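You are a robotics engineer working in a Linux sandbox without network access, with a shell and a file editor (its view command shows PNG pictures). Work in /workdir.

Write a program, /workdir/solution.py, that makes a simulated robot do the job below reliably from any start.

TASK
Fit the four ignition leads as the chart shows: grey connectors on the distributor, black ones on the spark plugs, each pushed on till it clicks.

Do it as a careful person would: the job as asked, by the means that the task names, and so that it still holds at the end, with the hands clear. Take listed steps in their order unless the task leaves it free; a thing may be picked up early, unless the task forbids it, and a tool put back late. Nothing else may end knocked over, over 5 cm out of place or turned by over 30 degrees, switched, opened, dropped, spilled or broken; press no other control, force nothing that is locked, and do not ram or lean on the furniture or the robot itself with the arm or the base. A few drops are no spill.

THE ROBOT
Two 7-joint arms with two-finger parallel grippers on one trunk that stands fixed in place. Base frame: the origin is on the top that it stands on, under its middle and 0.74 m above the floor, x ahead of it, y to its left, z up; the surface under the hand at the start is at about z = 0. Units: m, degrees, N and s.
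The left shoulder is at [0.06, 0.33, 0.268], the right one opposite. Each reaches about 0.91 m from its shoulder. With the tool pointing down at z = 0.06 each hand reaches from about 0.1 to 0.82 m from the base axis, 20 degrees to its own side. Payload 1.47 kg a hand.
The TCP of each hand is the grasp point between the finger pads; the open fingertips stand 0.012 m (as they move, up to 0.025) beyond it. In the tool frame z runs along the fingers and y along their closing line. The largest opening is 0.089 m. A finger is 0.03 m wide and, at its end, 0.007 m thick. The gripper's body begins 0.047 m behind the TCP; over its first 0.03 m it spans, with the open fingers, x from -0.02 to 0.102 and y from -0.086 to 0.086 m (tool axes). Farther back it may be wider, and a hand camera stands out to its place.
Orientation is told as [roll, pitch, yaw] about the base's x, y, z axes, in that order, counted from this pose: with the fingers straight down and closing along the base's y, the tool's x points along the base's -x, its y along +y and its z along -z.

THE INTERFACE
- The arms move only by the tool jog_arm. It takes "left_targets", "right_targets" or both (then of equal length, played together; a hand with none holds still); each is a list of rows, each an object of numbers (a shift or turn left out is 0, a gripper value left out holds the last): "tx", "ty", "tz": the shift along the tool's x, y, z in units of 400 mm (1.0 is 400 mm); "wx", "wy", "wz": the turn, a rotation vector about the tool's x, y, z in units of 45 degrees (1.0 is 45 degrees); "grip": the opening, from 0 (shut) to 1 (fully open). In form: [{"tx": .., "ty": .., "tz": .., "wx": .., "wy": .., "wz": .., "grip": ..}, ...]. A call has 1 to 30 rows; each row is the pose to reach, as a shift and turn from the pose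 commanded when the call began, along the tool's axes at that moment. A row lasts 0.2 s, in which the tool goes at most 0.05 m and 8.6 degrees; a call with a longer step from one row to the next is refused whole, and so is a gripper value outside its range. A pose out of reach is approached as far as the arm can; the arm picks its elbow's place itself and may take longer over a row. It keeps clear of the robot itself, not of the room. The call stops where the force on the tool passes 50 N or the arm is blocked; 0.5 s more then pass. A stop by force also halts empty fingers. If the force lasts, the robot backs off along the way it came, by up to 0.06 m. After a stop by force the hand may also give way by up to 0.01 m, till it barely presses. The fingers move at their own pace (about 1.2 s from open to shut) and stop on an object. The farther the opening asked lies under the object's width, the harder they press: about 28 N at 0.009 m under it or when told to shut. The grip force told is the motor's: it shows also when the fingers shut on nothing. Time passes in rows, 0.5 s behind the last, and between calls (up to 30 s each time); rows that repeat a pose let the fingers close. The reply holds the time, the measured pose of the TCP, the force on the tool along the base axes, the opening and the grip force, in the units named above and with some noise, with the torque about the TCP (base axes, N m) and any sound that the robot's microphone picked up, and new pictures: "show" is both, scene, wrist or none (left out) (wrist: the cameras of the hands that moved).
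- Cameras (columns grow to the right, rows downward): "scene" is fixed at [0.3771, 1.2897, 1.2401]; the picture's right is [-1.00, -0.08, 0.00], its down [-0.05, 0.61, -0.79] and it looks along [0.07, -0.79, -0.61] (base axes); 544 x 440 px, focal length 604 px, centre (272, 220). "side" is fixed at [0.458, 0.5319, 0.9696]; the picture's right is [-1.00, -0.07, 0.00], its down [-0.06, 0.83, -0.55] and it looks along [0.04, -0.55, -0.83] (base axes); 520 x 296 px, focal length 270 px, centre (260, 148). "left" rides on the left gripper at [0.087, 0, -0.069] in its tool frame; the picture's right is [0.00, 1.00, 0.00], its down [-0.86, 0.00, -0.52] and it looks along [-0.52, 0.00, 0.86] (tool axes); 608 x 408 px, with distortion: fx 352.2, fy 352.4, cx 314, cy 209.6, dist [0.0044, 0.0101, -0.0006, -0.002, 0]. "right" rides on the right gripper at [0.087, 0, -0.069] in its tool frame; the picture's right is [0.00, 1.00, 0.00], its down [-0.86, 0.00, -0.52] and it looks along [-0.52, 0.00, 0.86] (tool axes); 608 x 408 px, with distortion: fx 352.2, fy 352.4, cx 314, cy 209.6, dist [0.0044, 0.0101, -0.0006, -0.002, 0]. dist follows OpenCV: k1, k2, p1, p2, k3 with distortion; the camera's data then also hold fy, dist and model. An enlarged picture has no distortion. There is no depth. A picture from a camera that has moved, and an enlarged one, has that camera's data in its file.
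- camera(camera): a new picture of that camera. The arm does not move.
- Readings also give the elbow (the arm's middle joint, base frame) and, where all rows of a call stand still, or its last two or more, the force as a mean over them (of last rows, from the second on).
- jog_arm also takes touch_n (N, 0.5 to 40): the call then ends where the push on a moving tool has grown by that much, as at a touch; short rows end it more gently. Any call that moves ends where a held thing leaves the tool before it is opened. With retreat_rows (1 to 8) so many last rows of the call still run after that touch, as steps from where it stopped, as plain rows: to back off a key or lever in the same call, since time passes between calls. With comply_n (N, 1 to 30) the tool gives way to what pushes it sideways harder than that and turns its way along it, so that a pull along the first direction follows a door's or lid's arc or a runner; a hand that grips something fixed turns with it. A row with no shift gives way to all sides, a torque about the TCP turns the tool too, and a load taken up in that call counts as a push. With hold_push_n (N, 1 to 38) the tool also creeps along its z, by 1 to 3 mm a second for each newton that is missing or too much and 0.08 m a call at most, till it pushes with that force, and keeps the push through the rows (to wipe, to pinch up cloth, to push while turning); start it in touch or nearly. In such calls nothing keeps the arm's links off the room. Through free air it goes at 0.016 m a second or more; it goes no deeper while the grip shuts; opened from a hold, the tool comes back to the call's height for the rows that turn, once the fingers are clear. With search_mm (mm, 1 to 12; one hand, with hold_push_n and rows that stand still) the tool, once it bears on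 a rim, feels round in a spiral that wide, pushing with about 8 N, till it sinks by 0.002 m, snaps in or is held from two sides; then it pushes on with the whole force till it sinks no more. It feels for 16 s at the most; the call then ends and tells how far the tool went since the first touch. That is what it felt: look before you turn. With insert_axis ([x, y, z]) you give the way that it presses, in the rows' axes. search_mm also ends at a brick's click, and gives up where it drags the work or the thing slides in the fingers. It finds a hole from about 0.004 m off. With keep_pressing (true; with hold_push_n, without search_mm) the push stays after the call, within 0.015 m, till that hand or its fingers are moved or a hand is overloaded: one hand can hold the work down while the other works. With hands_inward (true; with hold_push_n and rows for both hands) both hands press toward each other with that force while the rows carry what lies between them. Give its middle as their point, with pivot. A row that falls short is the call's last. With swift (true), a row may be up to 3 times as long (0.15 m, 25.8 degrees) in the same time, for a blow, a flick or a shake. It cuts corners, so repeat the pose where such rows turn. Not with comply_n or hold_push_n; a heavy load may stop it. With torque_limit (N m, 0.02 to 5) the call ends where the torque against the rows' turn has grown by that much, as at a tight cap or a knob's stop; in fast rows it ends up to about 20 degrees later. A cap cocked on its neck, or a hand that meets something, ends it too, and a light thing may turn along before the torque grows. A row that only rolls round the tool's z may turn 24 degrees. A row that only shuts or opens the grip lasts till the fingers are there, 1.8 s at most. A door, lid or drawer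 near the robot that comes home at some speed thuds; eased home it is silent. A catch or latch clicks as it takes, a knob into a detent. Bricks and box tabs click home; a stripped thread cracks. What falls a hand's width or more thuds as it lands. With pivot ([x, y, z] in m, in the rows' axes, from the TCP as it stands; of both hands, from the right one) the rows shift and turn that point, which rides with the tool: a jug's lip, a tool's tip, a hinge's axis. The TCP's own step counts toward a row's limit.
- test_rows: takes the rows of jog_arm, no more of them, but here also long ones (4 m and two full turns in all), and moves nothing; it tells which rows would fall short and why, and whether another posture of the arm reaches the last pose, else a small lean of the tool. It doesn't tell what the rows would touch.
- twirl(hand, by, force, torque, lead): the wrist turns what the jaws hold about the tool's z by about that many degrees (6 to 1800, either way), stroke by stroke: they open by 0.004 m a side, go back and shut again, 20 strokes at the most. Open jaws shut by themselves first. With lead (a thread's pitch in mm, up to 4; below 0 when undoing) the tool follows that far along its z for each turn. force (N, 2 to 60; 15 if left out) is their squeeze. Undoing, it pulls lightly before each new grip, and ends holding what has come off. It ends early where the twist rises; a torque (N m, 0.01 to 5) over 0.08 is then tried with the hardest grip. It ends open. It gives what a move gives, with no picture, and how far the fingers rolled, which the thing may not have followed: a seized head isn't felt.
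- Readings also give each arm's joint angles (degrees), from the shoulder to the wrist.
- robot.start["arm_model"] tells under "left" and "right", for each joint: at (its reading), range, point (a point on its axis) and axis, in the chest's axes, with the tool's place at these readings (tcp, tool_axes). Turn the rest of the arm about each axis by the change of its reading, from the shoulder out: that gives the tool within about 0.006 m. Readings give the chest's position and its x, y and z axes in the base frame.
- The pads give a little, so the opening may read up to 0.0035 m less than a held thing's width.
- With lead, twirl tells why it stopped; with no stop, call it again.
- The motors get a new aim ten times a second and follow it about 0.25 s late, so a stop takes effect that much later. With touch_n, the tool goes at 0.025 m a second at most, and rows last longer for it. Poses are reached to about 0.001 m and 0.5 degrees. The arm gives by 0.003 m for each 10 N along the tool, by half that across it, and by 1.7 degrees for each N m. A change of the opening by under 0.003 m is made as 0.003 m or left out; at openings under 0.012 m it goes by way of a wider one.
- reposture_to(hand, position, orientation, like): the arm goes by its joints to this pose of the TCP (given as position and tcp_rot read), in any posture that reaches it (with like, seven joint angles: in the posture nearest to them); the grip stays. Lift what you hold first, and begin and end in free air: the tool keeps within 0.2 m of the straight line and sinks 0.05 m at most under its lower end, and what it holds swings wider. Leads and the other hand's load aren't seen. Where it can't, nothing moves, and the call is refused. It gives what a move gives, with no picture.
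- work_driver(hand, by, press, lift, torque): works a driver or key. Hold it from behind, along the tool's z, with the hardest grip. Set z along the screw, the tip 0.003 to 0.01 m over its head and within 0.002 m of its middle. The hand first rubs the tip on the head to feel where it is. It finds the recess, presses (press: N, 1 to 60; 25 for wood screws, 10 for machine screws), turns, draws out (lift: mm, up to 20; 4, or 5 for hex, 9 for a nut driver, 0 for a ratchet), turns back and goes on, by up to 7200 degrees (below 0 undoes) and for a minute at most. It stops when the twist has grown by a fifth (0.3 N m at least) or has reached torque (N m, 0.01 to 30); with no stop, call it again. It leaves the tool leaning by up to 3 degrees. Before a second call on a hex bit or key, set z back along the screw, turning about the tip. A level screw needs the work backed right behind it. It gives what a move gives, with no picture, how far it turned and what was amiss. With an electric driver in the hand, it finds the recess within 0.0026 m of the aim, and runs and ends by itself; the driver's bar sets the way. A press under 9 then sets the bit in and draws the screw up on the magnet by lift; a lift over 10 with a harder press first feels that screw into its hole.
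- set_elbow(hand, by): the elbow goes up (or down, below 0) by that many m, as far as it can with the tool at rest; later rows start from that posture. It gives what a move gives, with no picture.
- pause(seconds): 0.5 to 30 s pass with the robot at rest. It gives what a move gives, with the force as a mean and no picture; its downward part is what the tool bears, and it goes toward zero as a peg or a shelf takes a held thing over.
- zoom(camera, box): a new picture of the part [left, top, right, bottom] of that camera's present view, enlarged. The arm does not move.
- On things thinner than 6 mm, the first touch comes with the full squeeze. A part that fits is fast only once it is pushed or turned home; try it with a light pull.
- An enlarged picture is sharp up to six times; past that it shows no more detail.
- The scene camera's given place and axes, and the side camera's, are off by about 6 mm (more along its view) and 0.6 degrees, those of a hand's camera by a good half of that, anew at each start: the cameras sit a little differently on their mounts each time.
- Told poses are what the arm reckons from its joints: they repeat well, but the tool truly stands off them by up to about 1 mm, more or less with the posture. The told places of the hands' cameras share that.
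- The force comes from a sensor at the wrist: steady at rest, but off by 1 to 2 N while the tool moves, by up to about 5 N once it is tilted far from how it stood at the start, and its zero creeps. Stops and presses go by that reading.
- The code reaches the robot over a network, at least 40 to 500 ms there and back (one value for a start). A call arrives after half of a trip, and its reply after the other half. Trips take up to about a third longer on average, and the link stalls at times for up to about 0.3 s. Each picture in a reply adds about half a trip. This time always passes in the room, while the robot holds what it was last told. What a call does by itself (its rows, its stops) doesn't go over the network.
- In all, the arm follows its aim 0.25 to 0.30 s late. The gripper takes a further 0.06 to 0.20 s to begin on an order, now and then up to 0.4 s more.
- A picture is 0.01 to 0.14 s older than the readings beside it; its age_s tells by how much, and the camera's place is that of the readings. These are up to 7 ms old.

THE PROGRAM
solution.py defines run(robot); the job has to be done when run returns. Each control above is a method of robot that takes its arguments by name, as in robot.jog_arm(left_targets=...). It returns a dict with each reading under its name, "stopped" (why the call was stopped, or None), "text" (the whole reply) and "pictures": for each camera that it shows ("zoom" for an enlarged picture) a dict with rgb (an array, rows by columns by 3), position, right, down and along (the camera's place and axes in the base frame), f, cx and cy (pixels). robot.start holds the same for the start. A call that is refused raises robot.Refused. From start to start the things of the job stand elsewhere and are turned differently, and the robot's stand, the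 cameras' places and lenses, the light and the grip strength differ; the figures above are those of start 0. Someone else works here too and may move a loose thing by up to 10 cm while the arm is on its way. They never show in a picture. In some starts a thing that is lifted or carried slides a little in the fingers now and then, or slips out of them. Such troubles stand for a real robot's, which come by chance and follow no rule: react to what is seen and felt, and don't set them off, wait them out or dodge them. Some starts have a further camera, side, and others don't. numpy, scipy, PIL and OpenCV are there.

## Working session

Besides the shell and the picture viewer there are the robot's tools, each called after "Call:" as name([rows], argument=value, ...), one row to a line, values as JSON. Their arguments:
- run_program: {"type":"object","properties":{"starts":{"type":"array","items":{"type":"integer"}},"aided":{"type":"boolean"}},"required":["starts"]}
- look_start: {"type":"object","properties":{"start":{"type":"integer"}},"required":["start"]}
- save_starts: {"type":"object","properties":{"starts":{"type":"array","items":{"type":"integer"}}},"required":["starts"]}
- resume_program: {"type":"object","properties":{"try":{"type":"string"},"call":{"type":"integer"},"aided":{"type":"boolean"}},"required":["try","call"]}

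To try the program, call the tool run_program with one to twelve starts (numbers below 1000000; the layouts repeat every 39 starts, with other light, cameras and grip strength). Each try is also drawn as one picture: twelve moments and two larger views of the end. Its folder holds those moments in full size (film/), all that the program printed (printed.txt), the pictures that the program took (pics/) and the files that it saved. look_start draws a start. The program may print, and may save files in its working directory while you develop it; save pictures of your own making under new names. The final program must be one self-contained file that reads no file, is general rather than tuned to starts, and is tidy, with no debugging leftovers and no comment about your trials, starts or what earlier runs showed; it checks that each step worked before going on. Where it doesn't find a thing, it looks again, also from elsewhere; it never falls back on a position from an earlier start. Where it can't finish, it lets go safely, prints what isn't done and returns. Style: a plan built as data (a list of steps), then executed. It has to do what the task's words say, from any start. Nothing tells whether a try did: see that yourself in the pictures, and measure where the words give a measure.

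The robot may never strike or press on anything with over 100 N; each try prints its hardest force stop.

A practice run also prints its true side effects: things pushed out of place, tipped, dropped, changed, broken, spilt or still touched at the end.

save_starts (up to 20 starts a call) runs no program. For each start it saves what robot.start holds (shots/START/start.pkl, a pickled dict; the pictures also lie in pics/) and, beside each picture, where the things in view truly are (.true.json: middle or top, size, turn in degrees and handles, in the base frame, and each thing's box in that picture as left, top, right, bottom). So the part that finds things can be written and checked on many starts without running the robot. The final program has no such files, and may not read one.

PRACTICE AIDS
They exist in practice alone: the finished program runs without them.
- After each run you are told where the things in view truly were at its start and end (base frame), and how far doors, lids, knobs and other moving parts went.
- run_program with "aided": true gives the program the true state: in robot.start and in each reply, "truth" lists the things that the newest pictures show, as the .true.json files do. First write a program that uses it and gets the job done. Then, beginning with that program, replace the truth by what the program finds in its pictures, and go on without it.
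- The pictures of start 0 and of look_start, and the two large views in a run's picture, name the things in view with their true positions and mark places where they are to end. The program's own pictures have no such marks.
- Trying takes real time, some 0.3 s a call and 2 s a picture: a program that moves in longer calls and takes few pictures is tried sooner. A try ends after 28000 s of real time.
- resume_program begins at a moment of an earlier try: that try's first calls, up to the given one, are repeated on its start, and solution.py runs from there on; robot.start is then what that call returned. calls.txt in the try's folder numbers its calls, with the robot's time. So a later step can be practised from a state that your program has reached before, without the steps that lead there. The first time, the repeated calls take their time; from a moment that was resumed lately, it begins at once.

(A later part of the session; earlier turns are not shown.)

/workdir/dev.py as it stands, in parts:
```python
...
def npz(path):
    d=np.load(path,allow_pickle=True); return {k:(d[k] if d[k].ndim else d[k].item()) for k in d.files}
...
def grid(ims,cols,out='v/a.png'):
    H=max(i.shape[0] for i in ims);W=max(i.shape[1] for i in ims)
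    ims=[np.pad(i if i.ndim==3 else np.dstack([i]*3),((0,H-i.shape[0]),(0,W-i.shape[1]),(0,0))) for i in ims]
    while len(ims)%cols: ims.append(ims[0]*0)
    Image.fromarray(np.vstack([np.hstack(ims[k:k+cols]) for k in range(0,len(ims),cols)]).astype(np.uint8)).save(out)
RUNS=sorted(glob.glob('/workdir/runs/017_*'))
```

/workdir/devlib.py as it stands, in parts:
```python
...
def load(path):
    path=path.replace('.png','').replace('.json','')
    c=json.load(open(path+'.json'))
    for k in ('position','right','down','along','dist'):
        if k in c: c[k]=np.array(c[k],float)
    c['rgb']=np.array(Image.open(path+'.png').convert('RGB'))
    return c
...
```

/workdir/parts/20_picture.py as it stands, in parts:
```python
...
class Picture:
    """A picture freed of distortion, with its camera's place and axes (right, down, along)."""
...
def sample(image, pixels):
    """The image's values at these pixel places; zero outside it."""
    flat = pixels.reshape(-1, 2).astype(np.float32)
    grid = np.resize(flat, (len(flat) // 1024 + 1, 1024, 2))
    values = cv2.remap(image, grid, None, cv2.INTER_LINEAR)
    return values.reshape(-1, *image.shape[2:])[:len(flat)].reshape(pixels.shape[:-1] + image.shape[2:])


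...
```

View /workdir/v/a.png

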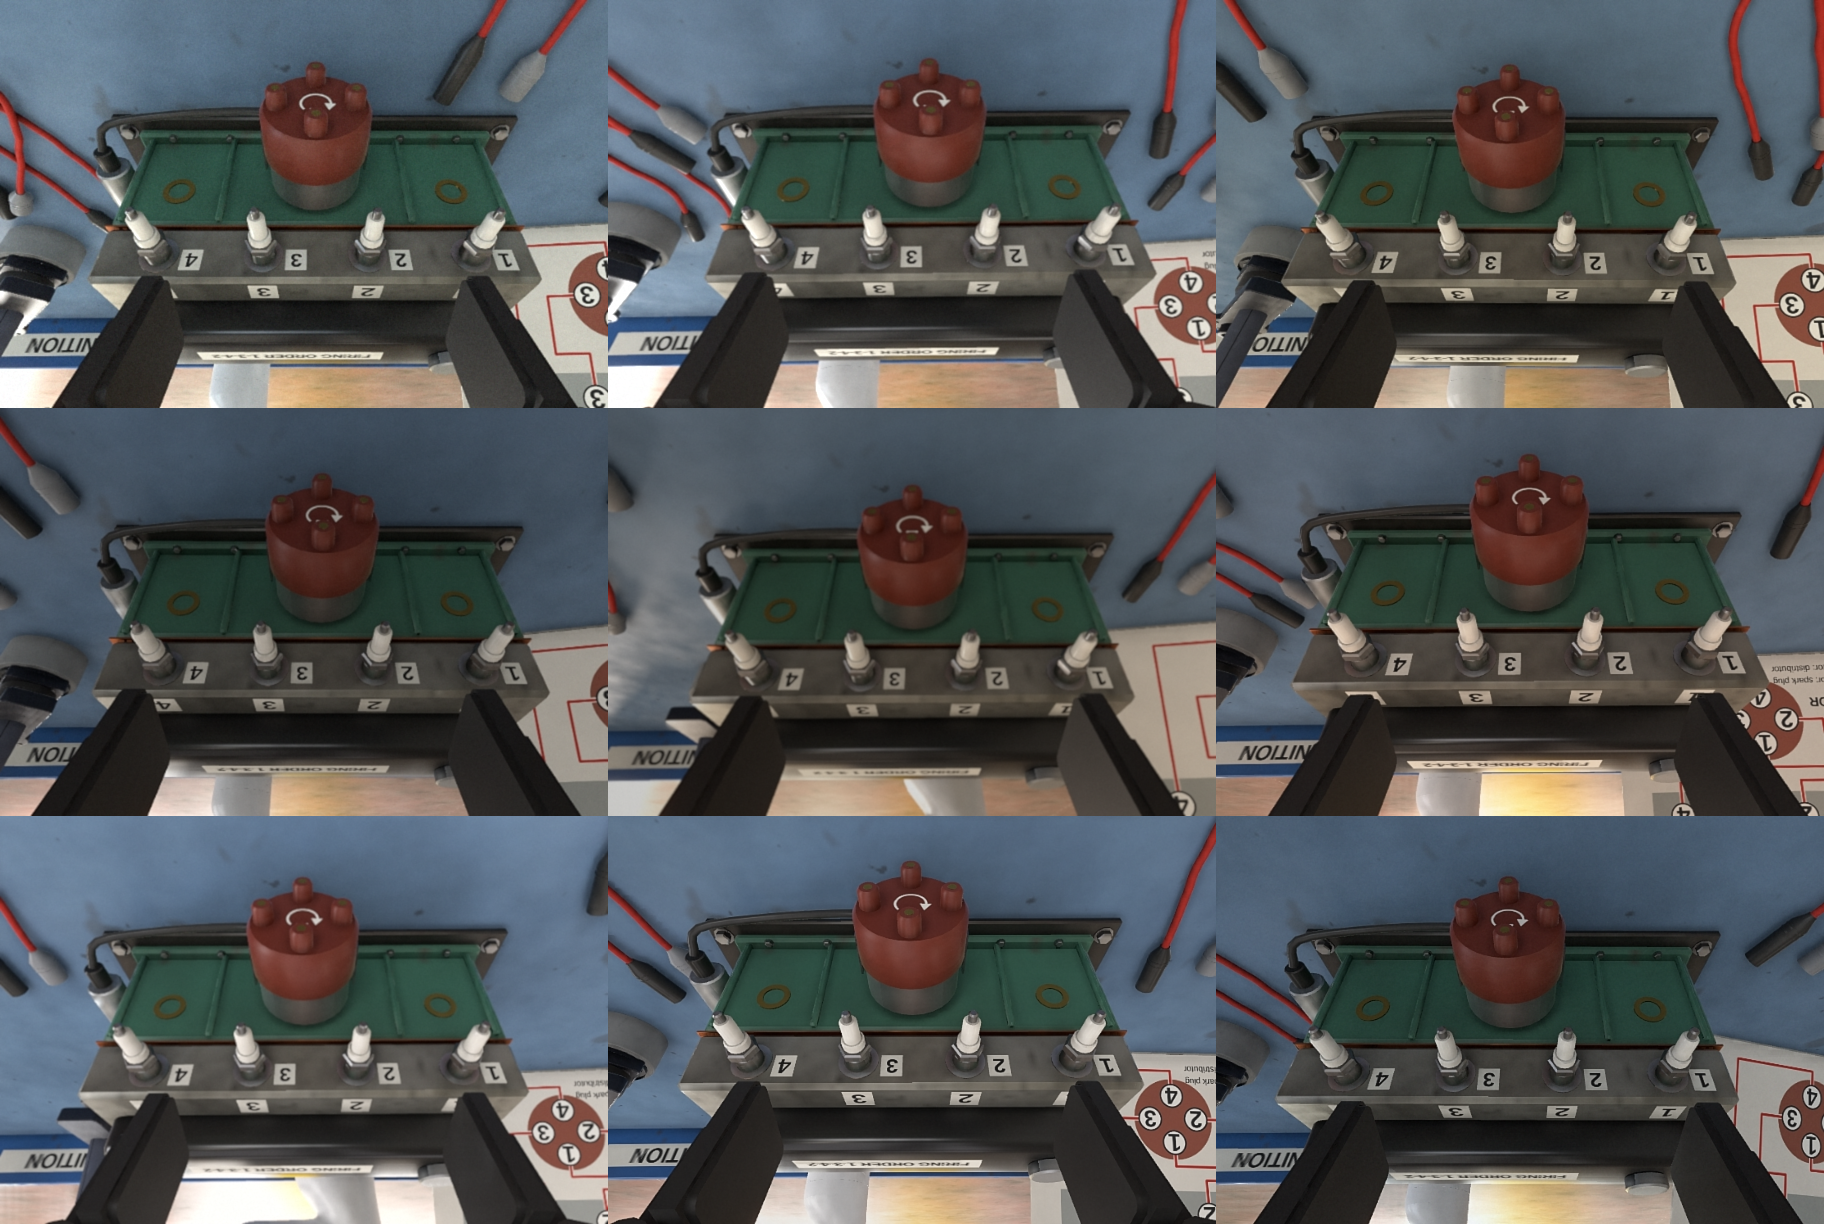

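```bash
cd /workdir && ls && cat parts/10_base.py && cat parts/20_picture.py
```

```text
coarse.py
dev.py
devlib.py
e1.py
e10.py
e2.py
e3.py
e4.py
e5.py
e6.py
e7.py
e8.py
e9.py
e9_full.py
eng_tab.py
engines.json
kin.py
last.sh
mk.sh
montage.py
parts
pics
pr.sh
runs
sh.sh
shots
solution.py
start0
t1.py
t2.py
topview.py
v
xlib.py
import cv2
import numpy as np
from scipy.optimize import least_squares
from scipy.spatial.transform import Rotation

UP = np.array([0.0, 0.0, 1.0])
FULL_OPENING = 0.089


class Trouble(Exception):
    """A step did not work; the message says what was seen or felt."""


# ---------------------------------------------------------------- geometry

def unit(v):
    return v / np.linalg.norm(v, axis=-1, keepdims=True)


def level(heading):
    """The horizontal unit vector with this heading in degrees."""
    return np.array([np.cos(np.radians(heading)), np.sin(np.radians(heading)), 0.0])


def heading_of(v):
    return np.degrees(np.arctan2(v[1], v[0]))


def turn(axis, degrees):
    return Rotation.from_rotvec(unit(np.asarray(axis, float)) * degrees, degrees=True).as_matrix()


def turn_between(a, b):
    """The rotation vector, in degrees, that takes the axes a to the axes b."""
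    return Rotation.from_matrix(b @ a.T).as_rotvec(degrees=True)


def tool_axes(axis, roll=0.0, tilt=0.0, side=UP):
    """Tool axes for jaws that close across `axis`, with the hand on the given side of it.

    `roll` swings the hand round the axis and `tilt` leans it towards where the axis points.
    """
    z = -unit(side - axis * (side @ axis))
    return turn(axis, roll) @ np.column_stack([axis, np.cross(z, axis), z]) @ turn([0, 1, 0], -tilt)


# ---------------------------------------------------------------- the robot

class Rig:
    """Moves the two hands by absolute poses and keeps the newest readings."""

    def __init__(self, robot):
        self.robot = robot
        self.reply = robot.start
        self.aim = {hand: self.pose(hand) for hand in ("left", "right")}

    def pose(self, hand):
        angles = Rotation.from_euler("xyz", self.reply[hand + "_tcp_rot"], degrees=True)
        return np.array(self.reply[hand + "_position"]), angles.as_matrix() @ np.diag([-1.0, 1.0, -1.0])

    def force(self, hand):
        return np.array(self.reply[hand + "_wrist_force"])

    def width(self, hand):
        return self.reply[hand + "_gripper_width"]

    def rows(self, hand, poses):
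        origin, axes = self.aim[hand]
        rows = []
        for place, towards in poses:
            values = np.r_[axes.T @ (place - origin) / 0.4, axes.T @ turn_between(axes, towards) / 45]
            rows.append(dict(zip(("tx", "ty", "tz", "wx", "wy", "wz"), map(float, values))))
        return rows

    def move(self, routes, step=0.035, swing=7.0, settle=0, **options):
        """Takes each hand along its list of poses, leg by leg together. False if it was stopped."""
        paths = {hand: [self.aim[hand]] for hand in routes}
        for leg in zip(*routes.values()):
            ways = [(paths[hand][-1], place - paths[hand][-1][0], turn_between(paths[hand][-1][1], axes))
                    for hand, (place, axes) in zip(routes, leg)]
            count = int(max(max(np.linalg.norm(shift) / step, np.linalg.norm(spin) / swing)
                            for _, shift, spin in ways)) + 1
            for hand, ((place, axes), shift, spin) in zip(routes, ways):
                paths[hand] += [(place + shift * part, Rotation.from_rotvec(spin * part, degrees=True).as_matrix() @ axes)
                                for part in np.arange(1, count + 1) / count]
        paths = {hand: path[1:] + path[-1:] * settle for hand, path in paths.items()}
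        for first in range(0, len(next(iter(paths.values()))), 24):
            parts = {hand: path[first:first + 24] for hand, path in paths.items()}
            targets = {hand + "_targets": self.rows(hand, part) for hand, part in parts.items()}
            self.reply = self.robot.jog_arm(**targets, **options)
            if self.reply["stopped"] or "short by" in self.reply["text"]:
                missed = [hand for hand in parts if self.reply["stopped"] or not self.is_at(hand, *parts[hand][-1])]
                print('   CUT', missed, self.reply['stopped'], [l for l in self.reply['text'].split('\n') if 'short by' in l], [self.reply[h+'_joint angles'] for h in routes])
            else:
                missed = []
            self.aim.update({hand: self.pose(hand) if hand in missed else part[-1] for hand, part in parts.items()})
            if missed:
                return False
        return True

    def is_at(self, hand, place, axes):
        here, towards = self.pose(hand)
        return np.linalg.norm(here - place) < 0.003 and np.linalg.norm(turn_between(towards, axes)) < 1.5

    def unwind(self, hand, place, axes):
        """Goes to a pose in free air by the joints, ending with the elbow up and the wrist mid-range."""
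        arm = self.robot.start["arm_model"][hand]
        bearing = heading_of(place - arm["point"][0])
        twist = (heading_of(axes[:, 0]) - bearing + 180) % 360 - 180
        like = [bearing * np.sign(arm["axis"][0][2]), -10, 0, 105, 0, 85, twist * np.sign(arm["axis"][6][2])]
        angles = Rotation.from_matrix(axes @ np.diag([-1.0, 1.0, -1.0])).as_euler("xyz", degrees=True)
        self.reply = self.robot.reposture_to(hand=hand, position=place.tolist(), orientation=angles.tolist(),
                                             like=[float(angle) for angle in like])
        self.aim[hand] = (place, axes) if self.is_at(hand, place, axes) else self.pose(hand)

    def go(self, hand, *route, **options):
        return self.move({hand: route}, **options)

    def shift(self, hand, by, **options):
        place, axes = self.aim[hand]
        return self.go(hand, (place + by, axes), **options)

    def grip(self, hand, width):
        self.reply = self.robot.jog_arm(**{hand + "_targets": [{"grip": width / FULL_OPENING}]})
        return self.width(hand)


# ---------------------------------------------------------------- pictures

class Picture:
    """A picture freed of distortion, with its camera's place and axes (right, down, along)."""

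    def __init__(self, data, mount=np.zeros(6)):
        self.focal = np.array([data["f"], data.get("fy", data["f"])])
        self.centre = np.array([data["cx"], data["cy"]])
        self.rgb = data["rgb"]
        if "dist" in data:
            lens = np.array([[self.focal[0], 0, data["cx"]], [0, self.focal[1], data["cy"]], [0, 0, 1]])
            self.rgb = cv2.undistort(self.rgb, lens, np.array(data["dist"], float))
        self.told = np.array(data["position"]), np.column_stack([data["right"], data["down"], data["along"]])
        self.remount(mount)
        self.light = np.log(cv2.GaussianBlur(self.rgb.astype(np.float32), (0, 0), 0.8) + 4)

    def remount(self, mount):
        """Corrects the told camera by a shift (m) and a turn (rad) in its own axes."""
        place, axes = self.told
        self.place = place + axes @ mount[:3]
        self.axes = axes @ Rotation.from_rotvec(mount[3:]).as_matrix()

    def depth(self, points):
        return (points - self.place) @ self.axes[:, 2]

    def project(self, points):
        local = (points - self.place) @ self.axes
        return local[..., :2] / np.maximum(local[..., 2:], 1e-3) * self.focal + self.centre

    def rays(self, pixels):
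        flat = (pixels - self.centre) / self.focal
        return unit(np.concatenate([flat, np.ones_like(flat[..., :1])], -1) @ self.axes.T)

    def on_level(self, pixels, height):
        rays = self.rays(pixels)
        return self.place + rays * (height - self.place[2]) / np.minimum(rays[..., 2:], -1e-3)

    def shows(self, pixels, margin=2):
        return np.all((pixels > margin) & (pixels < np.array(self.rgb.shape[1::-1]) - 1 - margin), axis=-1)


def sample(image, pixels):
    """The image's values at these pixel places; zero outside it."""
    flat = pixels.reshape(-1, 2).astype(np.float32)
    grid = np.resize(flat, (len(flat) // 1024 + 1, 1024, 2))
    values = cv2.remap(image, grid, None, cv2.INTER_LINEAR)
    return values.reshape(-1, *image.shape[2:])[:len(flat)].reshape(pixels.shape[:-1] + image.shape[2:])


def ramp(values, low, high):
    return np.clip((values - low) / (high - low), 0, 1)
```

```bash
cd /workdir && cat e9.py && cat dev.py && cat e10.py && cat t2.py
```

```text
np.set_printoptions(precision=3,suppress=True,linewidth=160)
class Eng:
    def __init__(s,O,head):
        s.O=np.array([*O,0.]); s.head=head; s.n=level(head); s.u=level(head+90)
    def __call__(s,n,u,z): return s.O+n*s.n+u*s.u+z*UP
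    def inv(s,p): d=np.array(p)-s.O; return np.array([d@s.n,d@s.u,d[2]])
TOW={1:(0,0,.103),3:(0,.028,.075),4:(0,0,.047),2:(0,-.028,.075)}
PLUG={1:(-.04,-.12,.15),2:(-.04,-.04,.15),3:(-.04,.04,.15),4:(-.04,.12,.15)}
def taxis(t): return level(t['yaw']-90)*np.sin(np.radians(t['tilt']))+UP*np.cos(np.radians(t['tilt']))
class Job:
    def __init__(s,robot):
        s.robot=robot; s.g=Rig(robot); s.E=Eng((0.4695,-0.0955),44.6); s.hold={}
    def truth(s,cam,kind,near):
        T=s.robot.camera(camera=cam)['truth']
        t=min((t for t in T if kind in t['name'] and 'conn' in t['name']),key=lambda t:np.linalg.norm(t['centre']-np.array(near)))
        return np.array(t['centre']),taxis(t)
    def q(s,tag): print(tag,'L',s.g.reply['left_joint angles'],'R',s.g.reply['right_joint angles'],'t',s.g.reply['clock'])
    def zoomat(s,P,half,cam='scene'):
        c=s.robot.start['pictures'][cam]
        d=np.array(P)-c['position']; z=d@c['along']
        u=c['cx']+c['f']*(d@c['right'])/z; v=c['cy']+c['f']*(d@c['down'])/z; r=half*c['f']/z
        H,W=c['rgb'].shape[:2]
        return s.robot.zoom(camera=cam,box=[int(round(b)) for b in [max(0,u-r*W/H),max(0,v-r),min(W,u+r*W/H),min(H,v+r)]])
    def carry(s,h,c,axis,roll=0):
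        rp,ra=s.hold[h]
        R=tool_axes(axis,roll)@tool_axes(ra,side=np.array([0,0,-1.])).T
        return np.array(c)-R@rp,R
    def measure(s,h,kind):
        p,R=s.g.pose(h); c,a=s.truth(h,kind,p+R@[0,0,0.0175])
        if a@R[:,0]<0: a=-a
        s.hold[h]=(R.T@(c-p),R.T@a); print('  in hand',h,s.hold[h][0]*1000,np.degrees(np.arctan2(-s.hold[h][1][2],s.hold[h][1][0])),s.g.width(h))
    def homes(s):
        E=s.E
        return {'left':(np.array([0.42,0.36,0.33]),tool_axes(level(0))),'right':(E(-0.05,-0.25,0.33),tool_axes(E.n))}
    def pick(s,near,roll=0):
        g=s.g; h='right'
        g.grip(h,0.034)
        g.go(h,(np.array([*near[:2],0.3]),tool_axes(s.E.n,roll)))
        c,a=s.truth(h,'grey',near)
        if a@s.E.n<0: a=-a
        R=tool_axes(a,roll,20); p=c-R[:,2]*0.0175+a*0.004
        low=min((p+R@np.array([x,y,0.025]))[2] for x in(-.015,.015) for y in(-.022,.022)); p=p+UP*max(0,0.0008-low)
        g.go(h,(p+0.08*UP,R)); g.go(h,(p+0.01*UP,R),step=0.015); g.go(h,(p,R),step=0.003,touch_n=5)
        print('grip',g.grip(h,0)); s.measure(h,'grey'); s.q('picked')
        g.go(h,s.carry(h,c+0.1*UP,a,roll),step=0.015)
    def handover(s):
        g,E=s.g,s.E; h='right'
        up=lambda head,pitch: level(head)*np.cos(np.radians(pitch))+UP*np.sin(np.radians(pitch))
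        here=E.inv(g.aim[h][0]); e=-10; H=E(0,0.27,0.22)-0.076*level(e)-0.05*level(e+90)+0.183*UP
        if here[1]<0:
            g.go(h,s.carry(h,E(-0.1,-0.3,0.3),up(E.head,30)),s.carry(h,E(-0.15,-0.24,0.43),up(E.head,40)),s.carry(h,E(-0.17,0.15,0.44),up(20,40)),step=0.02)
        else: g.go(h,s.carry(h,E(-0.1,0.28,0.33),up(30,30)),step=0.02)
        g.go(h,s.carry(h,H,up(e,20)),step=0.02,settle=5); s.q('holder')
        F=E(0,0.27,0.22); side=level(e+90); a0=unit(up(e-50,65))
        R=tool_axes(a0,0,20,side); g.grip('left',0.045)
        g.go('left',(F-R[:,2]*0.13,R)); s.q('view')
        c,a=s.truth('left','black',F)
        if a[2]<0: a=-a
        print('  free',(c-F)*1000,a)
        R=tool_axes(a,0,20,side); p=c-R[:,2]*0.0175+a*0.008
        g.go('left',(p-R[:,2]*0.06,R)); s.robot.camera(camera='left'); s.zoomat(F+0.08*UP,0.25)
        g.go('left',(p,R),step=0.015); print('grip',g.grip('left',0)); s.q('taken'); s.measure('left','black'); s.zoomat(F+0.08*UP,0.25)
        g.move({'right':[s.carry('right',E(-0.02,0.10,0.34),up(25,10),15),s.carry('right',E(0.03,0.05,0.27),E.n,10)],
                'left':[s.carry('left',E(0.0,0.27,0.25),up(20,35),-45),s.carry('left',E(0.03,0.23,0.27),E.n,-20)]},step=0.02,swing=5)
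        s.q('pair'); s.zoomat(E(0.05,0.1,0.2),0.25)
    def push(s,h,tip,half,roll):
        g,E=s.g,s.E
        T=E(*tip)+E.n*half
        g.go(h,s.carry(h,T+0.004*E.n,E.n,roll),step=0.01,settle=2)
        p0,Rw=g.aim[h]; c=p0-0.004*E.n; R=Rw; log=[]; F0=g.force(h)
        for k in range(30):
            g.go(h,(c,R),settle=2); r=g.reply; F=g.force(h)-F0; fn=F@E.n; p,Rm=g.pose(h)
            log.append(f"{(p0-p)@E.n*1000:.1f}:{fn:.0f},{F@E.u:.0f},{F[2]:.0f}")
            if 'snap' in r['text'] or r['stopped'] or fn>42: break
            c=c-E.n*(0.003 if fn<12 else 0.002)+(F-fn*E.n)*0.0002
            R=Rotation.from_rotvec(0.7*turn_between(Rm,Rw),degrees=True).as_matrix()@R
        print('  PUSH',F0,' '.join(log),'SNAP' if 'snap' in r['text'] else 'none',r['stopped']); s.q('  pushed')
        g.go(h,g.pose(h)); s.zoomat(E(0.05,0.0,0.12),0.18); s.robot.camera(camera=h)
        g.grip(h,0.028)
        print('  retreat',g.shift(h,-g.aim[h][1][:,2]*0.04,step=0.01,touch_n=5),g.shift(h,UP*(0.28-g.aim[h][0][2]),step=0.02,touch_n=5))
    def fit(s,k):
        g,E=s.g,s.E
        s.measure('right','grey'); s.measure('left','black')
        n,u,z=TOW[k]; roll={2:12,1:0,3:0,4:0}[k]
        g.move({'right':[s.carry('right',E(0.04,u,0.25),E.n,roll),s.carry('right',E(0.04,u,z),E.n,roll)],
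                'left':[s.carry('left',E(0.04,u+0.18,0.27),E.n,-20),s.carry('left',E(0.06,u+0.18,0.22),E.n,-20)]},step=0.015)
        s.push('right',TOW[k],0.02,roll)
        g.go('right',s.homes()['right'])
        n,u,z=PLUG[k]; roll={4:0,3:0,2:-15,1:-30}[k]
        s.measure('left','black')
        g.go('left',s.carry('left',E(0.04,u,0.23),E.n,roll),s.carry('left',E(0.01,u,z),E.n,roll),step=0.015)
        s.push('left',PLUG[k],0.03,roll)
        g.go('left',(E(0.05,0.2,0.33),tool_axes(level(20))),s.homes()['left'])
        s.zoomat(E(0.05,0.0,0.1),0.18)
        for t in s.robot.camera(camera='scene')['truth']:
            d=E.inv(t['centre'])
            if 'conn' in t['name'] and abs(d[1])<0.2: print('      ',t['name'],d,t['yaw']-90-45,t['tilt'])
def run(robot):
    j=Job(robot); g=j.g; H=j.homes()
    g.move({'left':[(np.array([0.42,0.36,0.36]),tool_axes(level(-90))),H['left']],'right':[(j.E(-0.05,-0.25,0.36),tool_axes(level(110))),H['right']]})
    j.q('home')
    for k,near,roll in ((4,[0.625,-0.351,0.01],0),(3,[0.59,-0.474,0.01],0),(2,[0.242,0.017,0.01],-5),(1,[0.1,-0.091,0.01],0)):
        print('==== lead',k)
        j.pick(near,roll); j.handover(); j.fit(k)
import glob,json,sys,os,time
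from PIL import Image
for f in sorted(glob.glob('/workdir/parts/[1-4]*.py')): exec(open(f).read())
np.set_printoptions(precision=3,suppress=True,linewidth=170)
def npz(path):
    d=np.load(path,allow_pickle=True); return {k:(d[k] if d[k].ndim else d[k].item()) for k in d.files}
def taxis(t): return level(t['yaw']-90)*np.sin(np.radians(t['tilt']))+UP*np.cos(np.radians(t['tilt']))
def grid(ims,cols,out='v/a.png'):
    H=max(i.shape[0] for i in ims);W=max(i.shape[1] for i in ims)
    ims=[np.pad(i if i.ndim==3 else np.dstack([i]*3),((0,H-i.shape[0]),(0,W-i.shape[1]),(0,0))) for i in ims]
    while len(ims)%cols: ims.append(ims[0]*0)
    Image.fromarray(np.vstack([np.hstack(ims[k:k+cols]) for k in range(0,len(ims),cols)]).astype(np.uint8)).save(out)
RUNS=sorted(glob.glob('/workdir/runs/017_*'))
import json
np.set_printoptions(precision=3,suppress=True,linewidth=160)
def look_pose(target,dist,heading,elev,roll=0):
    R=tool_axes(level(heading),roll,59-elev)
    along=R@np.array([-0.517,0,0.856])
    return np.array(target)-along*dist-R@np.array([0.087,0,-0.069]),R
def run(robot):
    g=Rig(robot); log={}
    def shot(tag,cam):
        r=robot.camera(camera=cam); c=r['pictures'][cam]
        log[tag]=dict(n=len(log),cam=cam,pos=c['position'].tolist(),hand=[g.reply.get(cam+'_position'),g.reply.get(cam+'_tcp_rot')],truth=r.get('truth'))
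        np.savez_compressed(tag,**{k:v for k,v in c.items()})
        return c
    g.move({h:[(np.array([*g.aim[h][0][:2],0.41]),g.aim[h][1])] for h in g.aim})
    g.unwind('left',np.array([0.42,0.2,0.40]),tool_axes(level(70),0,10))
    g.unwind('right',np.array([0.52,-0.22,0.41]),tool_axes(level(15),0,-5))
    print(g.reply['left_joint angles'],g.reply['right_joint angles'])
    pics=[shot('first_'+c,c) for c in('scene','right','left','side') if c in robot.start['pictures']]
    ENG=ENGINES
    key=min(ENG,key=lambda k:sum(np.linalg.norm(np.array(t['centre'][:2])-np.array(ENG[k]['conn'])[np.argmin(np.linalg.norm(np.array(ENG[k]['conn'])-t['centre'][:2],axis=1))]) for t in robot.start['truth'] if 'conn' in t['name']))
    x,y,hd=ENG[key]['pose']; print('layout',key,x,y,hd); log['layout']=key
    n,u=level(hd),level(hd+90); E=lambda a,b,z:np.array([x,y,z])+a*n+b*u
    g.go('left',(np.array([0.42,0.36,0.33]),tool_axes(level(0))))
    for k,(t,d,h,e,r) in enumerate([(E(-.06,0,.13),.26,hd,38,0),(E(-.06,-.02,.13),.26,hd-35,42,0),(E(-.06,.02,.13),.26,hd+35,42,0)]):
        g.go('right',look_pose(t,d,h,e,r),settle=2); shot(f'survey_right{k}','right')
    g.go('right',(E(-0.05,0.1,0.36),tool_axes(n)),look_pose(E(-.08,.32,0),.42,hd,75),settle=2); shot('over_left','right')
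    g.go('right',(E(-0.05,0,0.36),tool_axes(n)),look_pose(E(-.08,-.33,0),.42,hd,80,-10),settle=2); shot('over_right','right')
    g.go('left',(E(0.05,0.2,0.33),tool_axes(n)))
    for k,(t,d,h,e,r) in enumerate([(E(-.06,.03,.13),.26,hd+25,45,-10),(E(-.06,.03,.12),.26,hd+55,42,0),(E(-.06,.03,.13),.26,hd,48,-35)]):
        g.go('left',look_pose(t,d,h,e,r),settle=2); shot(f'survey_left{k}','left')
    json.dump(log,open('log.json','w'))
from dev import *
for r in RUNS:
    log=json.load(open(r+'/log.json')); p=Picture(npz(r+'/over_right.npz'))
    out={}
    for t in log['over_right']['truth']:
        if 'conn' in t['name']:
            c=np.array(t['centre']);a=taxis(t);w=np.cross(a,UP)
            out[t['name'].split()[1]]=np.median(sample(p.light,p.project(c+a*np.linspace(-.012,.005,9)[:,None,None]+w*np.linspace(-.004,.004,5)[:,None])).reshape(-1,3),0)
    L=p.light.reshape(-1,3); tab=np.median(L[L[:,2]-L[:,0]>np.percentile(L[:,2]-L[:,0],60)],0); red=np.median(L[L[:,0]-L[:,1]>0.9],0)
    f=lambda v:'(%5.2f %5.2f %5.2f)'%(v.mean(),v[0]-v[1],v[2]-v[0])
    print(r[-2:],'table',np.exp(tab).round(),f(tab),'red',f(red-tab),'grey',f(out['grey']-tab),'black',f(out['black']-tab),end=' | ')
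    for nm in('first_left','first_scene'):
        L=Picture(npz(r+f'/{nm}.npz')).light.reshape(-1,3); print(f(np.median(L[L[:,2]-L[:,0]>np.percentile(L[:,2]-L[:,0],88)],0)),end='')
    print()
ims=[npz(r+'/survey_right0.npz')['rgb'] for r in RUNS[:9]]; grid(ims,3)
```

```bash
cd /workdir && cat > t3.py <<'EOF'
from dev import *
r=RUNS[0]
print(RUNS)
ims=[npz(r+f'/{n}.npz')['rgb'] for n in ['first_scene','first_right','first_left','survey_right0','survey_right1','survey_right2','over_left','over_right','survey_left0']]
grid(ims,3)
log=json.load(open(r+'/log.json'))
print(log['over_right']['truth'][:3])
p=Picture(npz(r+'/over_right.npz'))
print(p.light.shape,p.light.dtype, sample(p.light,np.array([[100.,100.],[200,200]])), p.light[100,100])
EOF
python t3.py; cat coarse.py; cat eng_tab.py | head -c 600
```

```text
['/workdir/runs/017_start39', '/workdir/runs/017_start40', '/workdir/runs/017_start41', '/workdir/runs/017_start42', '/workdir/runs/017_start43', '/workdir/runs/017_start44', '/workdir/runs/017_start45', '/workdir/runs/017_start46', '/workdir/runs/017_start47', '/workdir/runs/017_start48', '/workdir/runs/017_start49', '/workdir/runs/017_start50']
[{'name': 'red ignition lead', 'centre': [0.746, -0.395, 0.005], 'corners': [[0.7, -0.469, 0.01], [0.812, -0.368, 0.003], [0.792, -0.341, 0.003], [0.664, -0.426, 0.009]], 'top_z': 0.01}, {'name': 'short grey connector', 'centre': [0.686, -0.481, 0.01], 'size': [0.02, 0.02, 0.04], 'yaw': 130.0, 'tilt': 90, 'foot_top_z': [0.0, 0.02]}, {'name': 'long black connector', 'centre': [0.643, -0.444, 0.009], 'size': [0.018, 0.018, 0.06], 'yaw': 130.0, 'tilt': 90, 'foot_top_z': [0.0, 0.018]}]
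(408, 608, 3) float32 [[4.508 4.716 4.865]
 [4.378 4.568 4.687]] [4.508 4.716 4.865]
from devlib import *
import pickle
def box_pts(n0,n1,u0,u1,z0,z1,faces,step=0.02):
    out=[]
    g=lambda a,b:np.linspace(a,b,max(2,int((b-a)/step)+2))[1:-1] if b-a>step else np.array([(a+b)/2])
    for f in faces:
        if f in('n+','n-'): P=[( n1 if f=='n+' else n0,u,z) for u in g(u0,u1) for z in g(z0,z1)];N=(1 if f=='n+' else -1,0,0)
        if f in('u+','u-'): P=[(n,u1 if f=='u+' else u0,z) for n in g(n0,n1) for z in g(z0,z1)];N=(0,1 if f=='u+' else -1,0)
        if f=='z': P=[(n,u,z1) for n in g(n0,n1) for u in g(u0,u1)];N=(0,0,1)
        out+= [(*p,*N) for p in P]
    return np.array(out)
GREEN=box_pts(-.205,-.097,-.165,.165,.02,.115,['n+','n-','u+','u-'],0.015)
GREEN=GREEN[~((GREEN[:,3]>0)&(abs(GREEN[:,1])<0.045))]
a=np.radians(np.arange(0,360,30))
CAP=np.array([(n,.035*np.cos(t),.075+.035*np.sin(t),0,np.cos(t),np.sin(t)) for t in a for n in(-.045,-.03,-.018)]+[(-.012,.025*np.cos(t),.075+.025*np.sin(t),1,0,0) for t in a])
DARK=box_pts(-.185,-.12,-.15,.15,.18,.21,['z','n+','n-'],0.012); DARK=DARK[~((abs(DARK[:,0]+.152)<.014)&(DARK[:,1]>-.06)&(DARK[:,1]<.1))]
LABEL=np.array([(-.152,u,.21,0,0,1) for u in np.linspace(-.04,.08,8)])
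def maps(rgb):
    f=cv2.GaussianBlur(rgb.astype(np.float32),(0,0),1.0)+4
    r,g,b=f[...,0],f[...,1],f[...,2]; v=f.max(2); med=np.median(v)
    green=np.clip((np.minimum(g/r-1.15,g/b-1.0))*8,0,1)
    red=np.clip((r/g-1.7)*3,0,1)
    dark=np.clip((0.6-v/med)*5,0,1)*np.clip((1.6-v/f.min(2))*4,0,1)
    white=np.clip((f.min(2)/med-0.8)*3,0,1)
    return green,red,dark,white
def score(c,M,poses):
    cs,sn=np.cos(poses[:,2:3]),np.sin(poses[:,2:3]); tot=0
    H,W=M[0].shape
    for pts,m,w in zip((GREEN,CAP,DARK,LABEL),M,(1,1,0.7,0.3)):
        X=poses[:,:1]+cs*pts[:,0]-sn*pts[:,1]-c['position'][0];Y=poses[:,1:2]+sn*pts[:,0]+cs*pts[:,1]-c['position'][1];Zz=pts[:,2]-c['position'][2]
        vis=((cs*pts[:,3]-sn*pts[:,4])*X+(sn*pts[:,3]+cs*pts[:,4])*Y+pts[:,5]*Zz)<-0.15*np.sqrt(X*X+Y*Y+Zz*Zz)
        d=lambda a:X*a[0]+Y*a[1]+Zz*a[2]
        z=d(c['along']);u=np.clip(c['cx']+c['f']*d(c['right'])/z,0,W-1).astype(int);v=np.clip(c['cy']+c['f']*d(c['down'])/z,0,H-1).astype(int)
        tot=tot+w*(m[v,u]*vis).sum(1)/np.maximum(vis.sum(1),1)
    return tot
def find(pics):
    Ms=[maps(c['rgb']) for c in pics]
    c=pics[0]; g=Ms[0][0]>0.5
    k,lab,st,cen=cv2.connectedComponentsWithStats(cv2.dilate(g.astype(np.uint8),np.ones((15,15))))
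    best=[]
    for i in 1+np.argsort(-st[1:,4])[:3]:
        p=onz(c,cen[i],0.07)[0]
        G=np.array([(p[0]+dx+.15*np.cos(h),p[1]+dy+.15*np.sin(h),h) for dx in np.arange(-.16,.161,.02) for dy in np.arange(-.16,.161,.02) for h in np.radians(np.arange(0,360,10))])
        s=sum(score(c_,M,G) for c_,M in zip(pics,Ms)); b=G[s.argmax()]
        for sc in (1,.5,.25,.12):
            G=b+sc*np.array([(x,y,h) for x in np.linspace(-.03,.03,7) for y in np.linspace(-.03,.03,7) for h in np.linspace(-.2,.2,7)])
            s=sum(score(c_,M,G) for c_,M in zip(pics,Ms)); b=G[s.argmax()]
        best.append((s.max()/len(pics),b))
    return max(best,key=lambda t:t[0])
if __name__=='__main__':
    ims=[];res={}
    for i in range(40):
        s=pickle.load(open(f'shots/{i}/start.pkl','rb'));c=s['pictures']['scene']
        sc,b=find([c,s['pictures']['side']]); sc1,b1=find([c])
        hdg=(np.degrees(b[2])+180)%360-180
        n=np.array([np.cos(b[2]),np.sin(b[2])]);u=np.array([-n[1],n[0]])
        T=json.load(open(f'shots/{i}/pics/000_scene.true.json'))['things']
        print(i,f'{sc:.2f} ({b[0]:.3f},{b[1]:.3f}) {hdg:.0f} | {sc1:.2f} d={np.linalg.norm(b1[:2]-b[:2])*1000:.0f},{np.degrees(b1[2]-b[2]):.0f} |',' '.join(f"{x['name'].split()[1][0]}({(np.array(x['centre'][:2])-b[:2])@n:.2f},{(np.array(x['centre'][:2])-b[:2])@u:.2f})" for x in T if 'lead' not in x['name'] and 'black' not in x['name']))
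        res[i]=[b[0],b[1],hdg]
    json.dump(res,open('engines.json','w'))
ENGINES={'0': {'pose': [0.501, -0.064, 45], 'conn': [[0.686, -0.481], [0.643, -0.444], [0.613, -0.209], [0.576, -0.166], [0.195, -0.049], [0.128, -0.038], [0.109, 0.054], [0.09, 0.071]]}, '1': {'pose': [0.463, -0.093, 45], 'conn': [[0.59, -0.474], [0.544, -0.441], [0.625, -0.351], [0.569, -0.338], [0.242, 0.017], [0.186, 0.018]]}, '2': {'pose': [0.479, -0.038, 45], 'conn': [[0.646, -0.402], [0.592, -0.384], [0.625, -0.3], [0.568, -0.298], [0.313, 0.097], [0.262, 0.122], [0.073, 0.123], [0.037, 0.167]]}, '3': {'pose': [0.501, -0.054, 45], 'conn': [[0.754, -0.431], [0.707, -0.399], [0.728, -0.29
```

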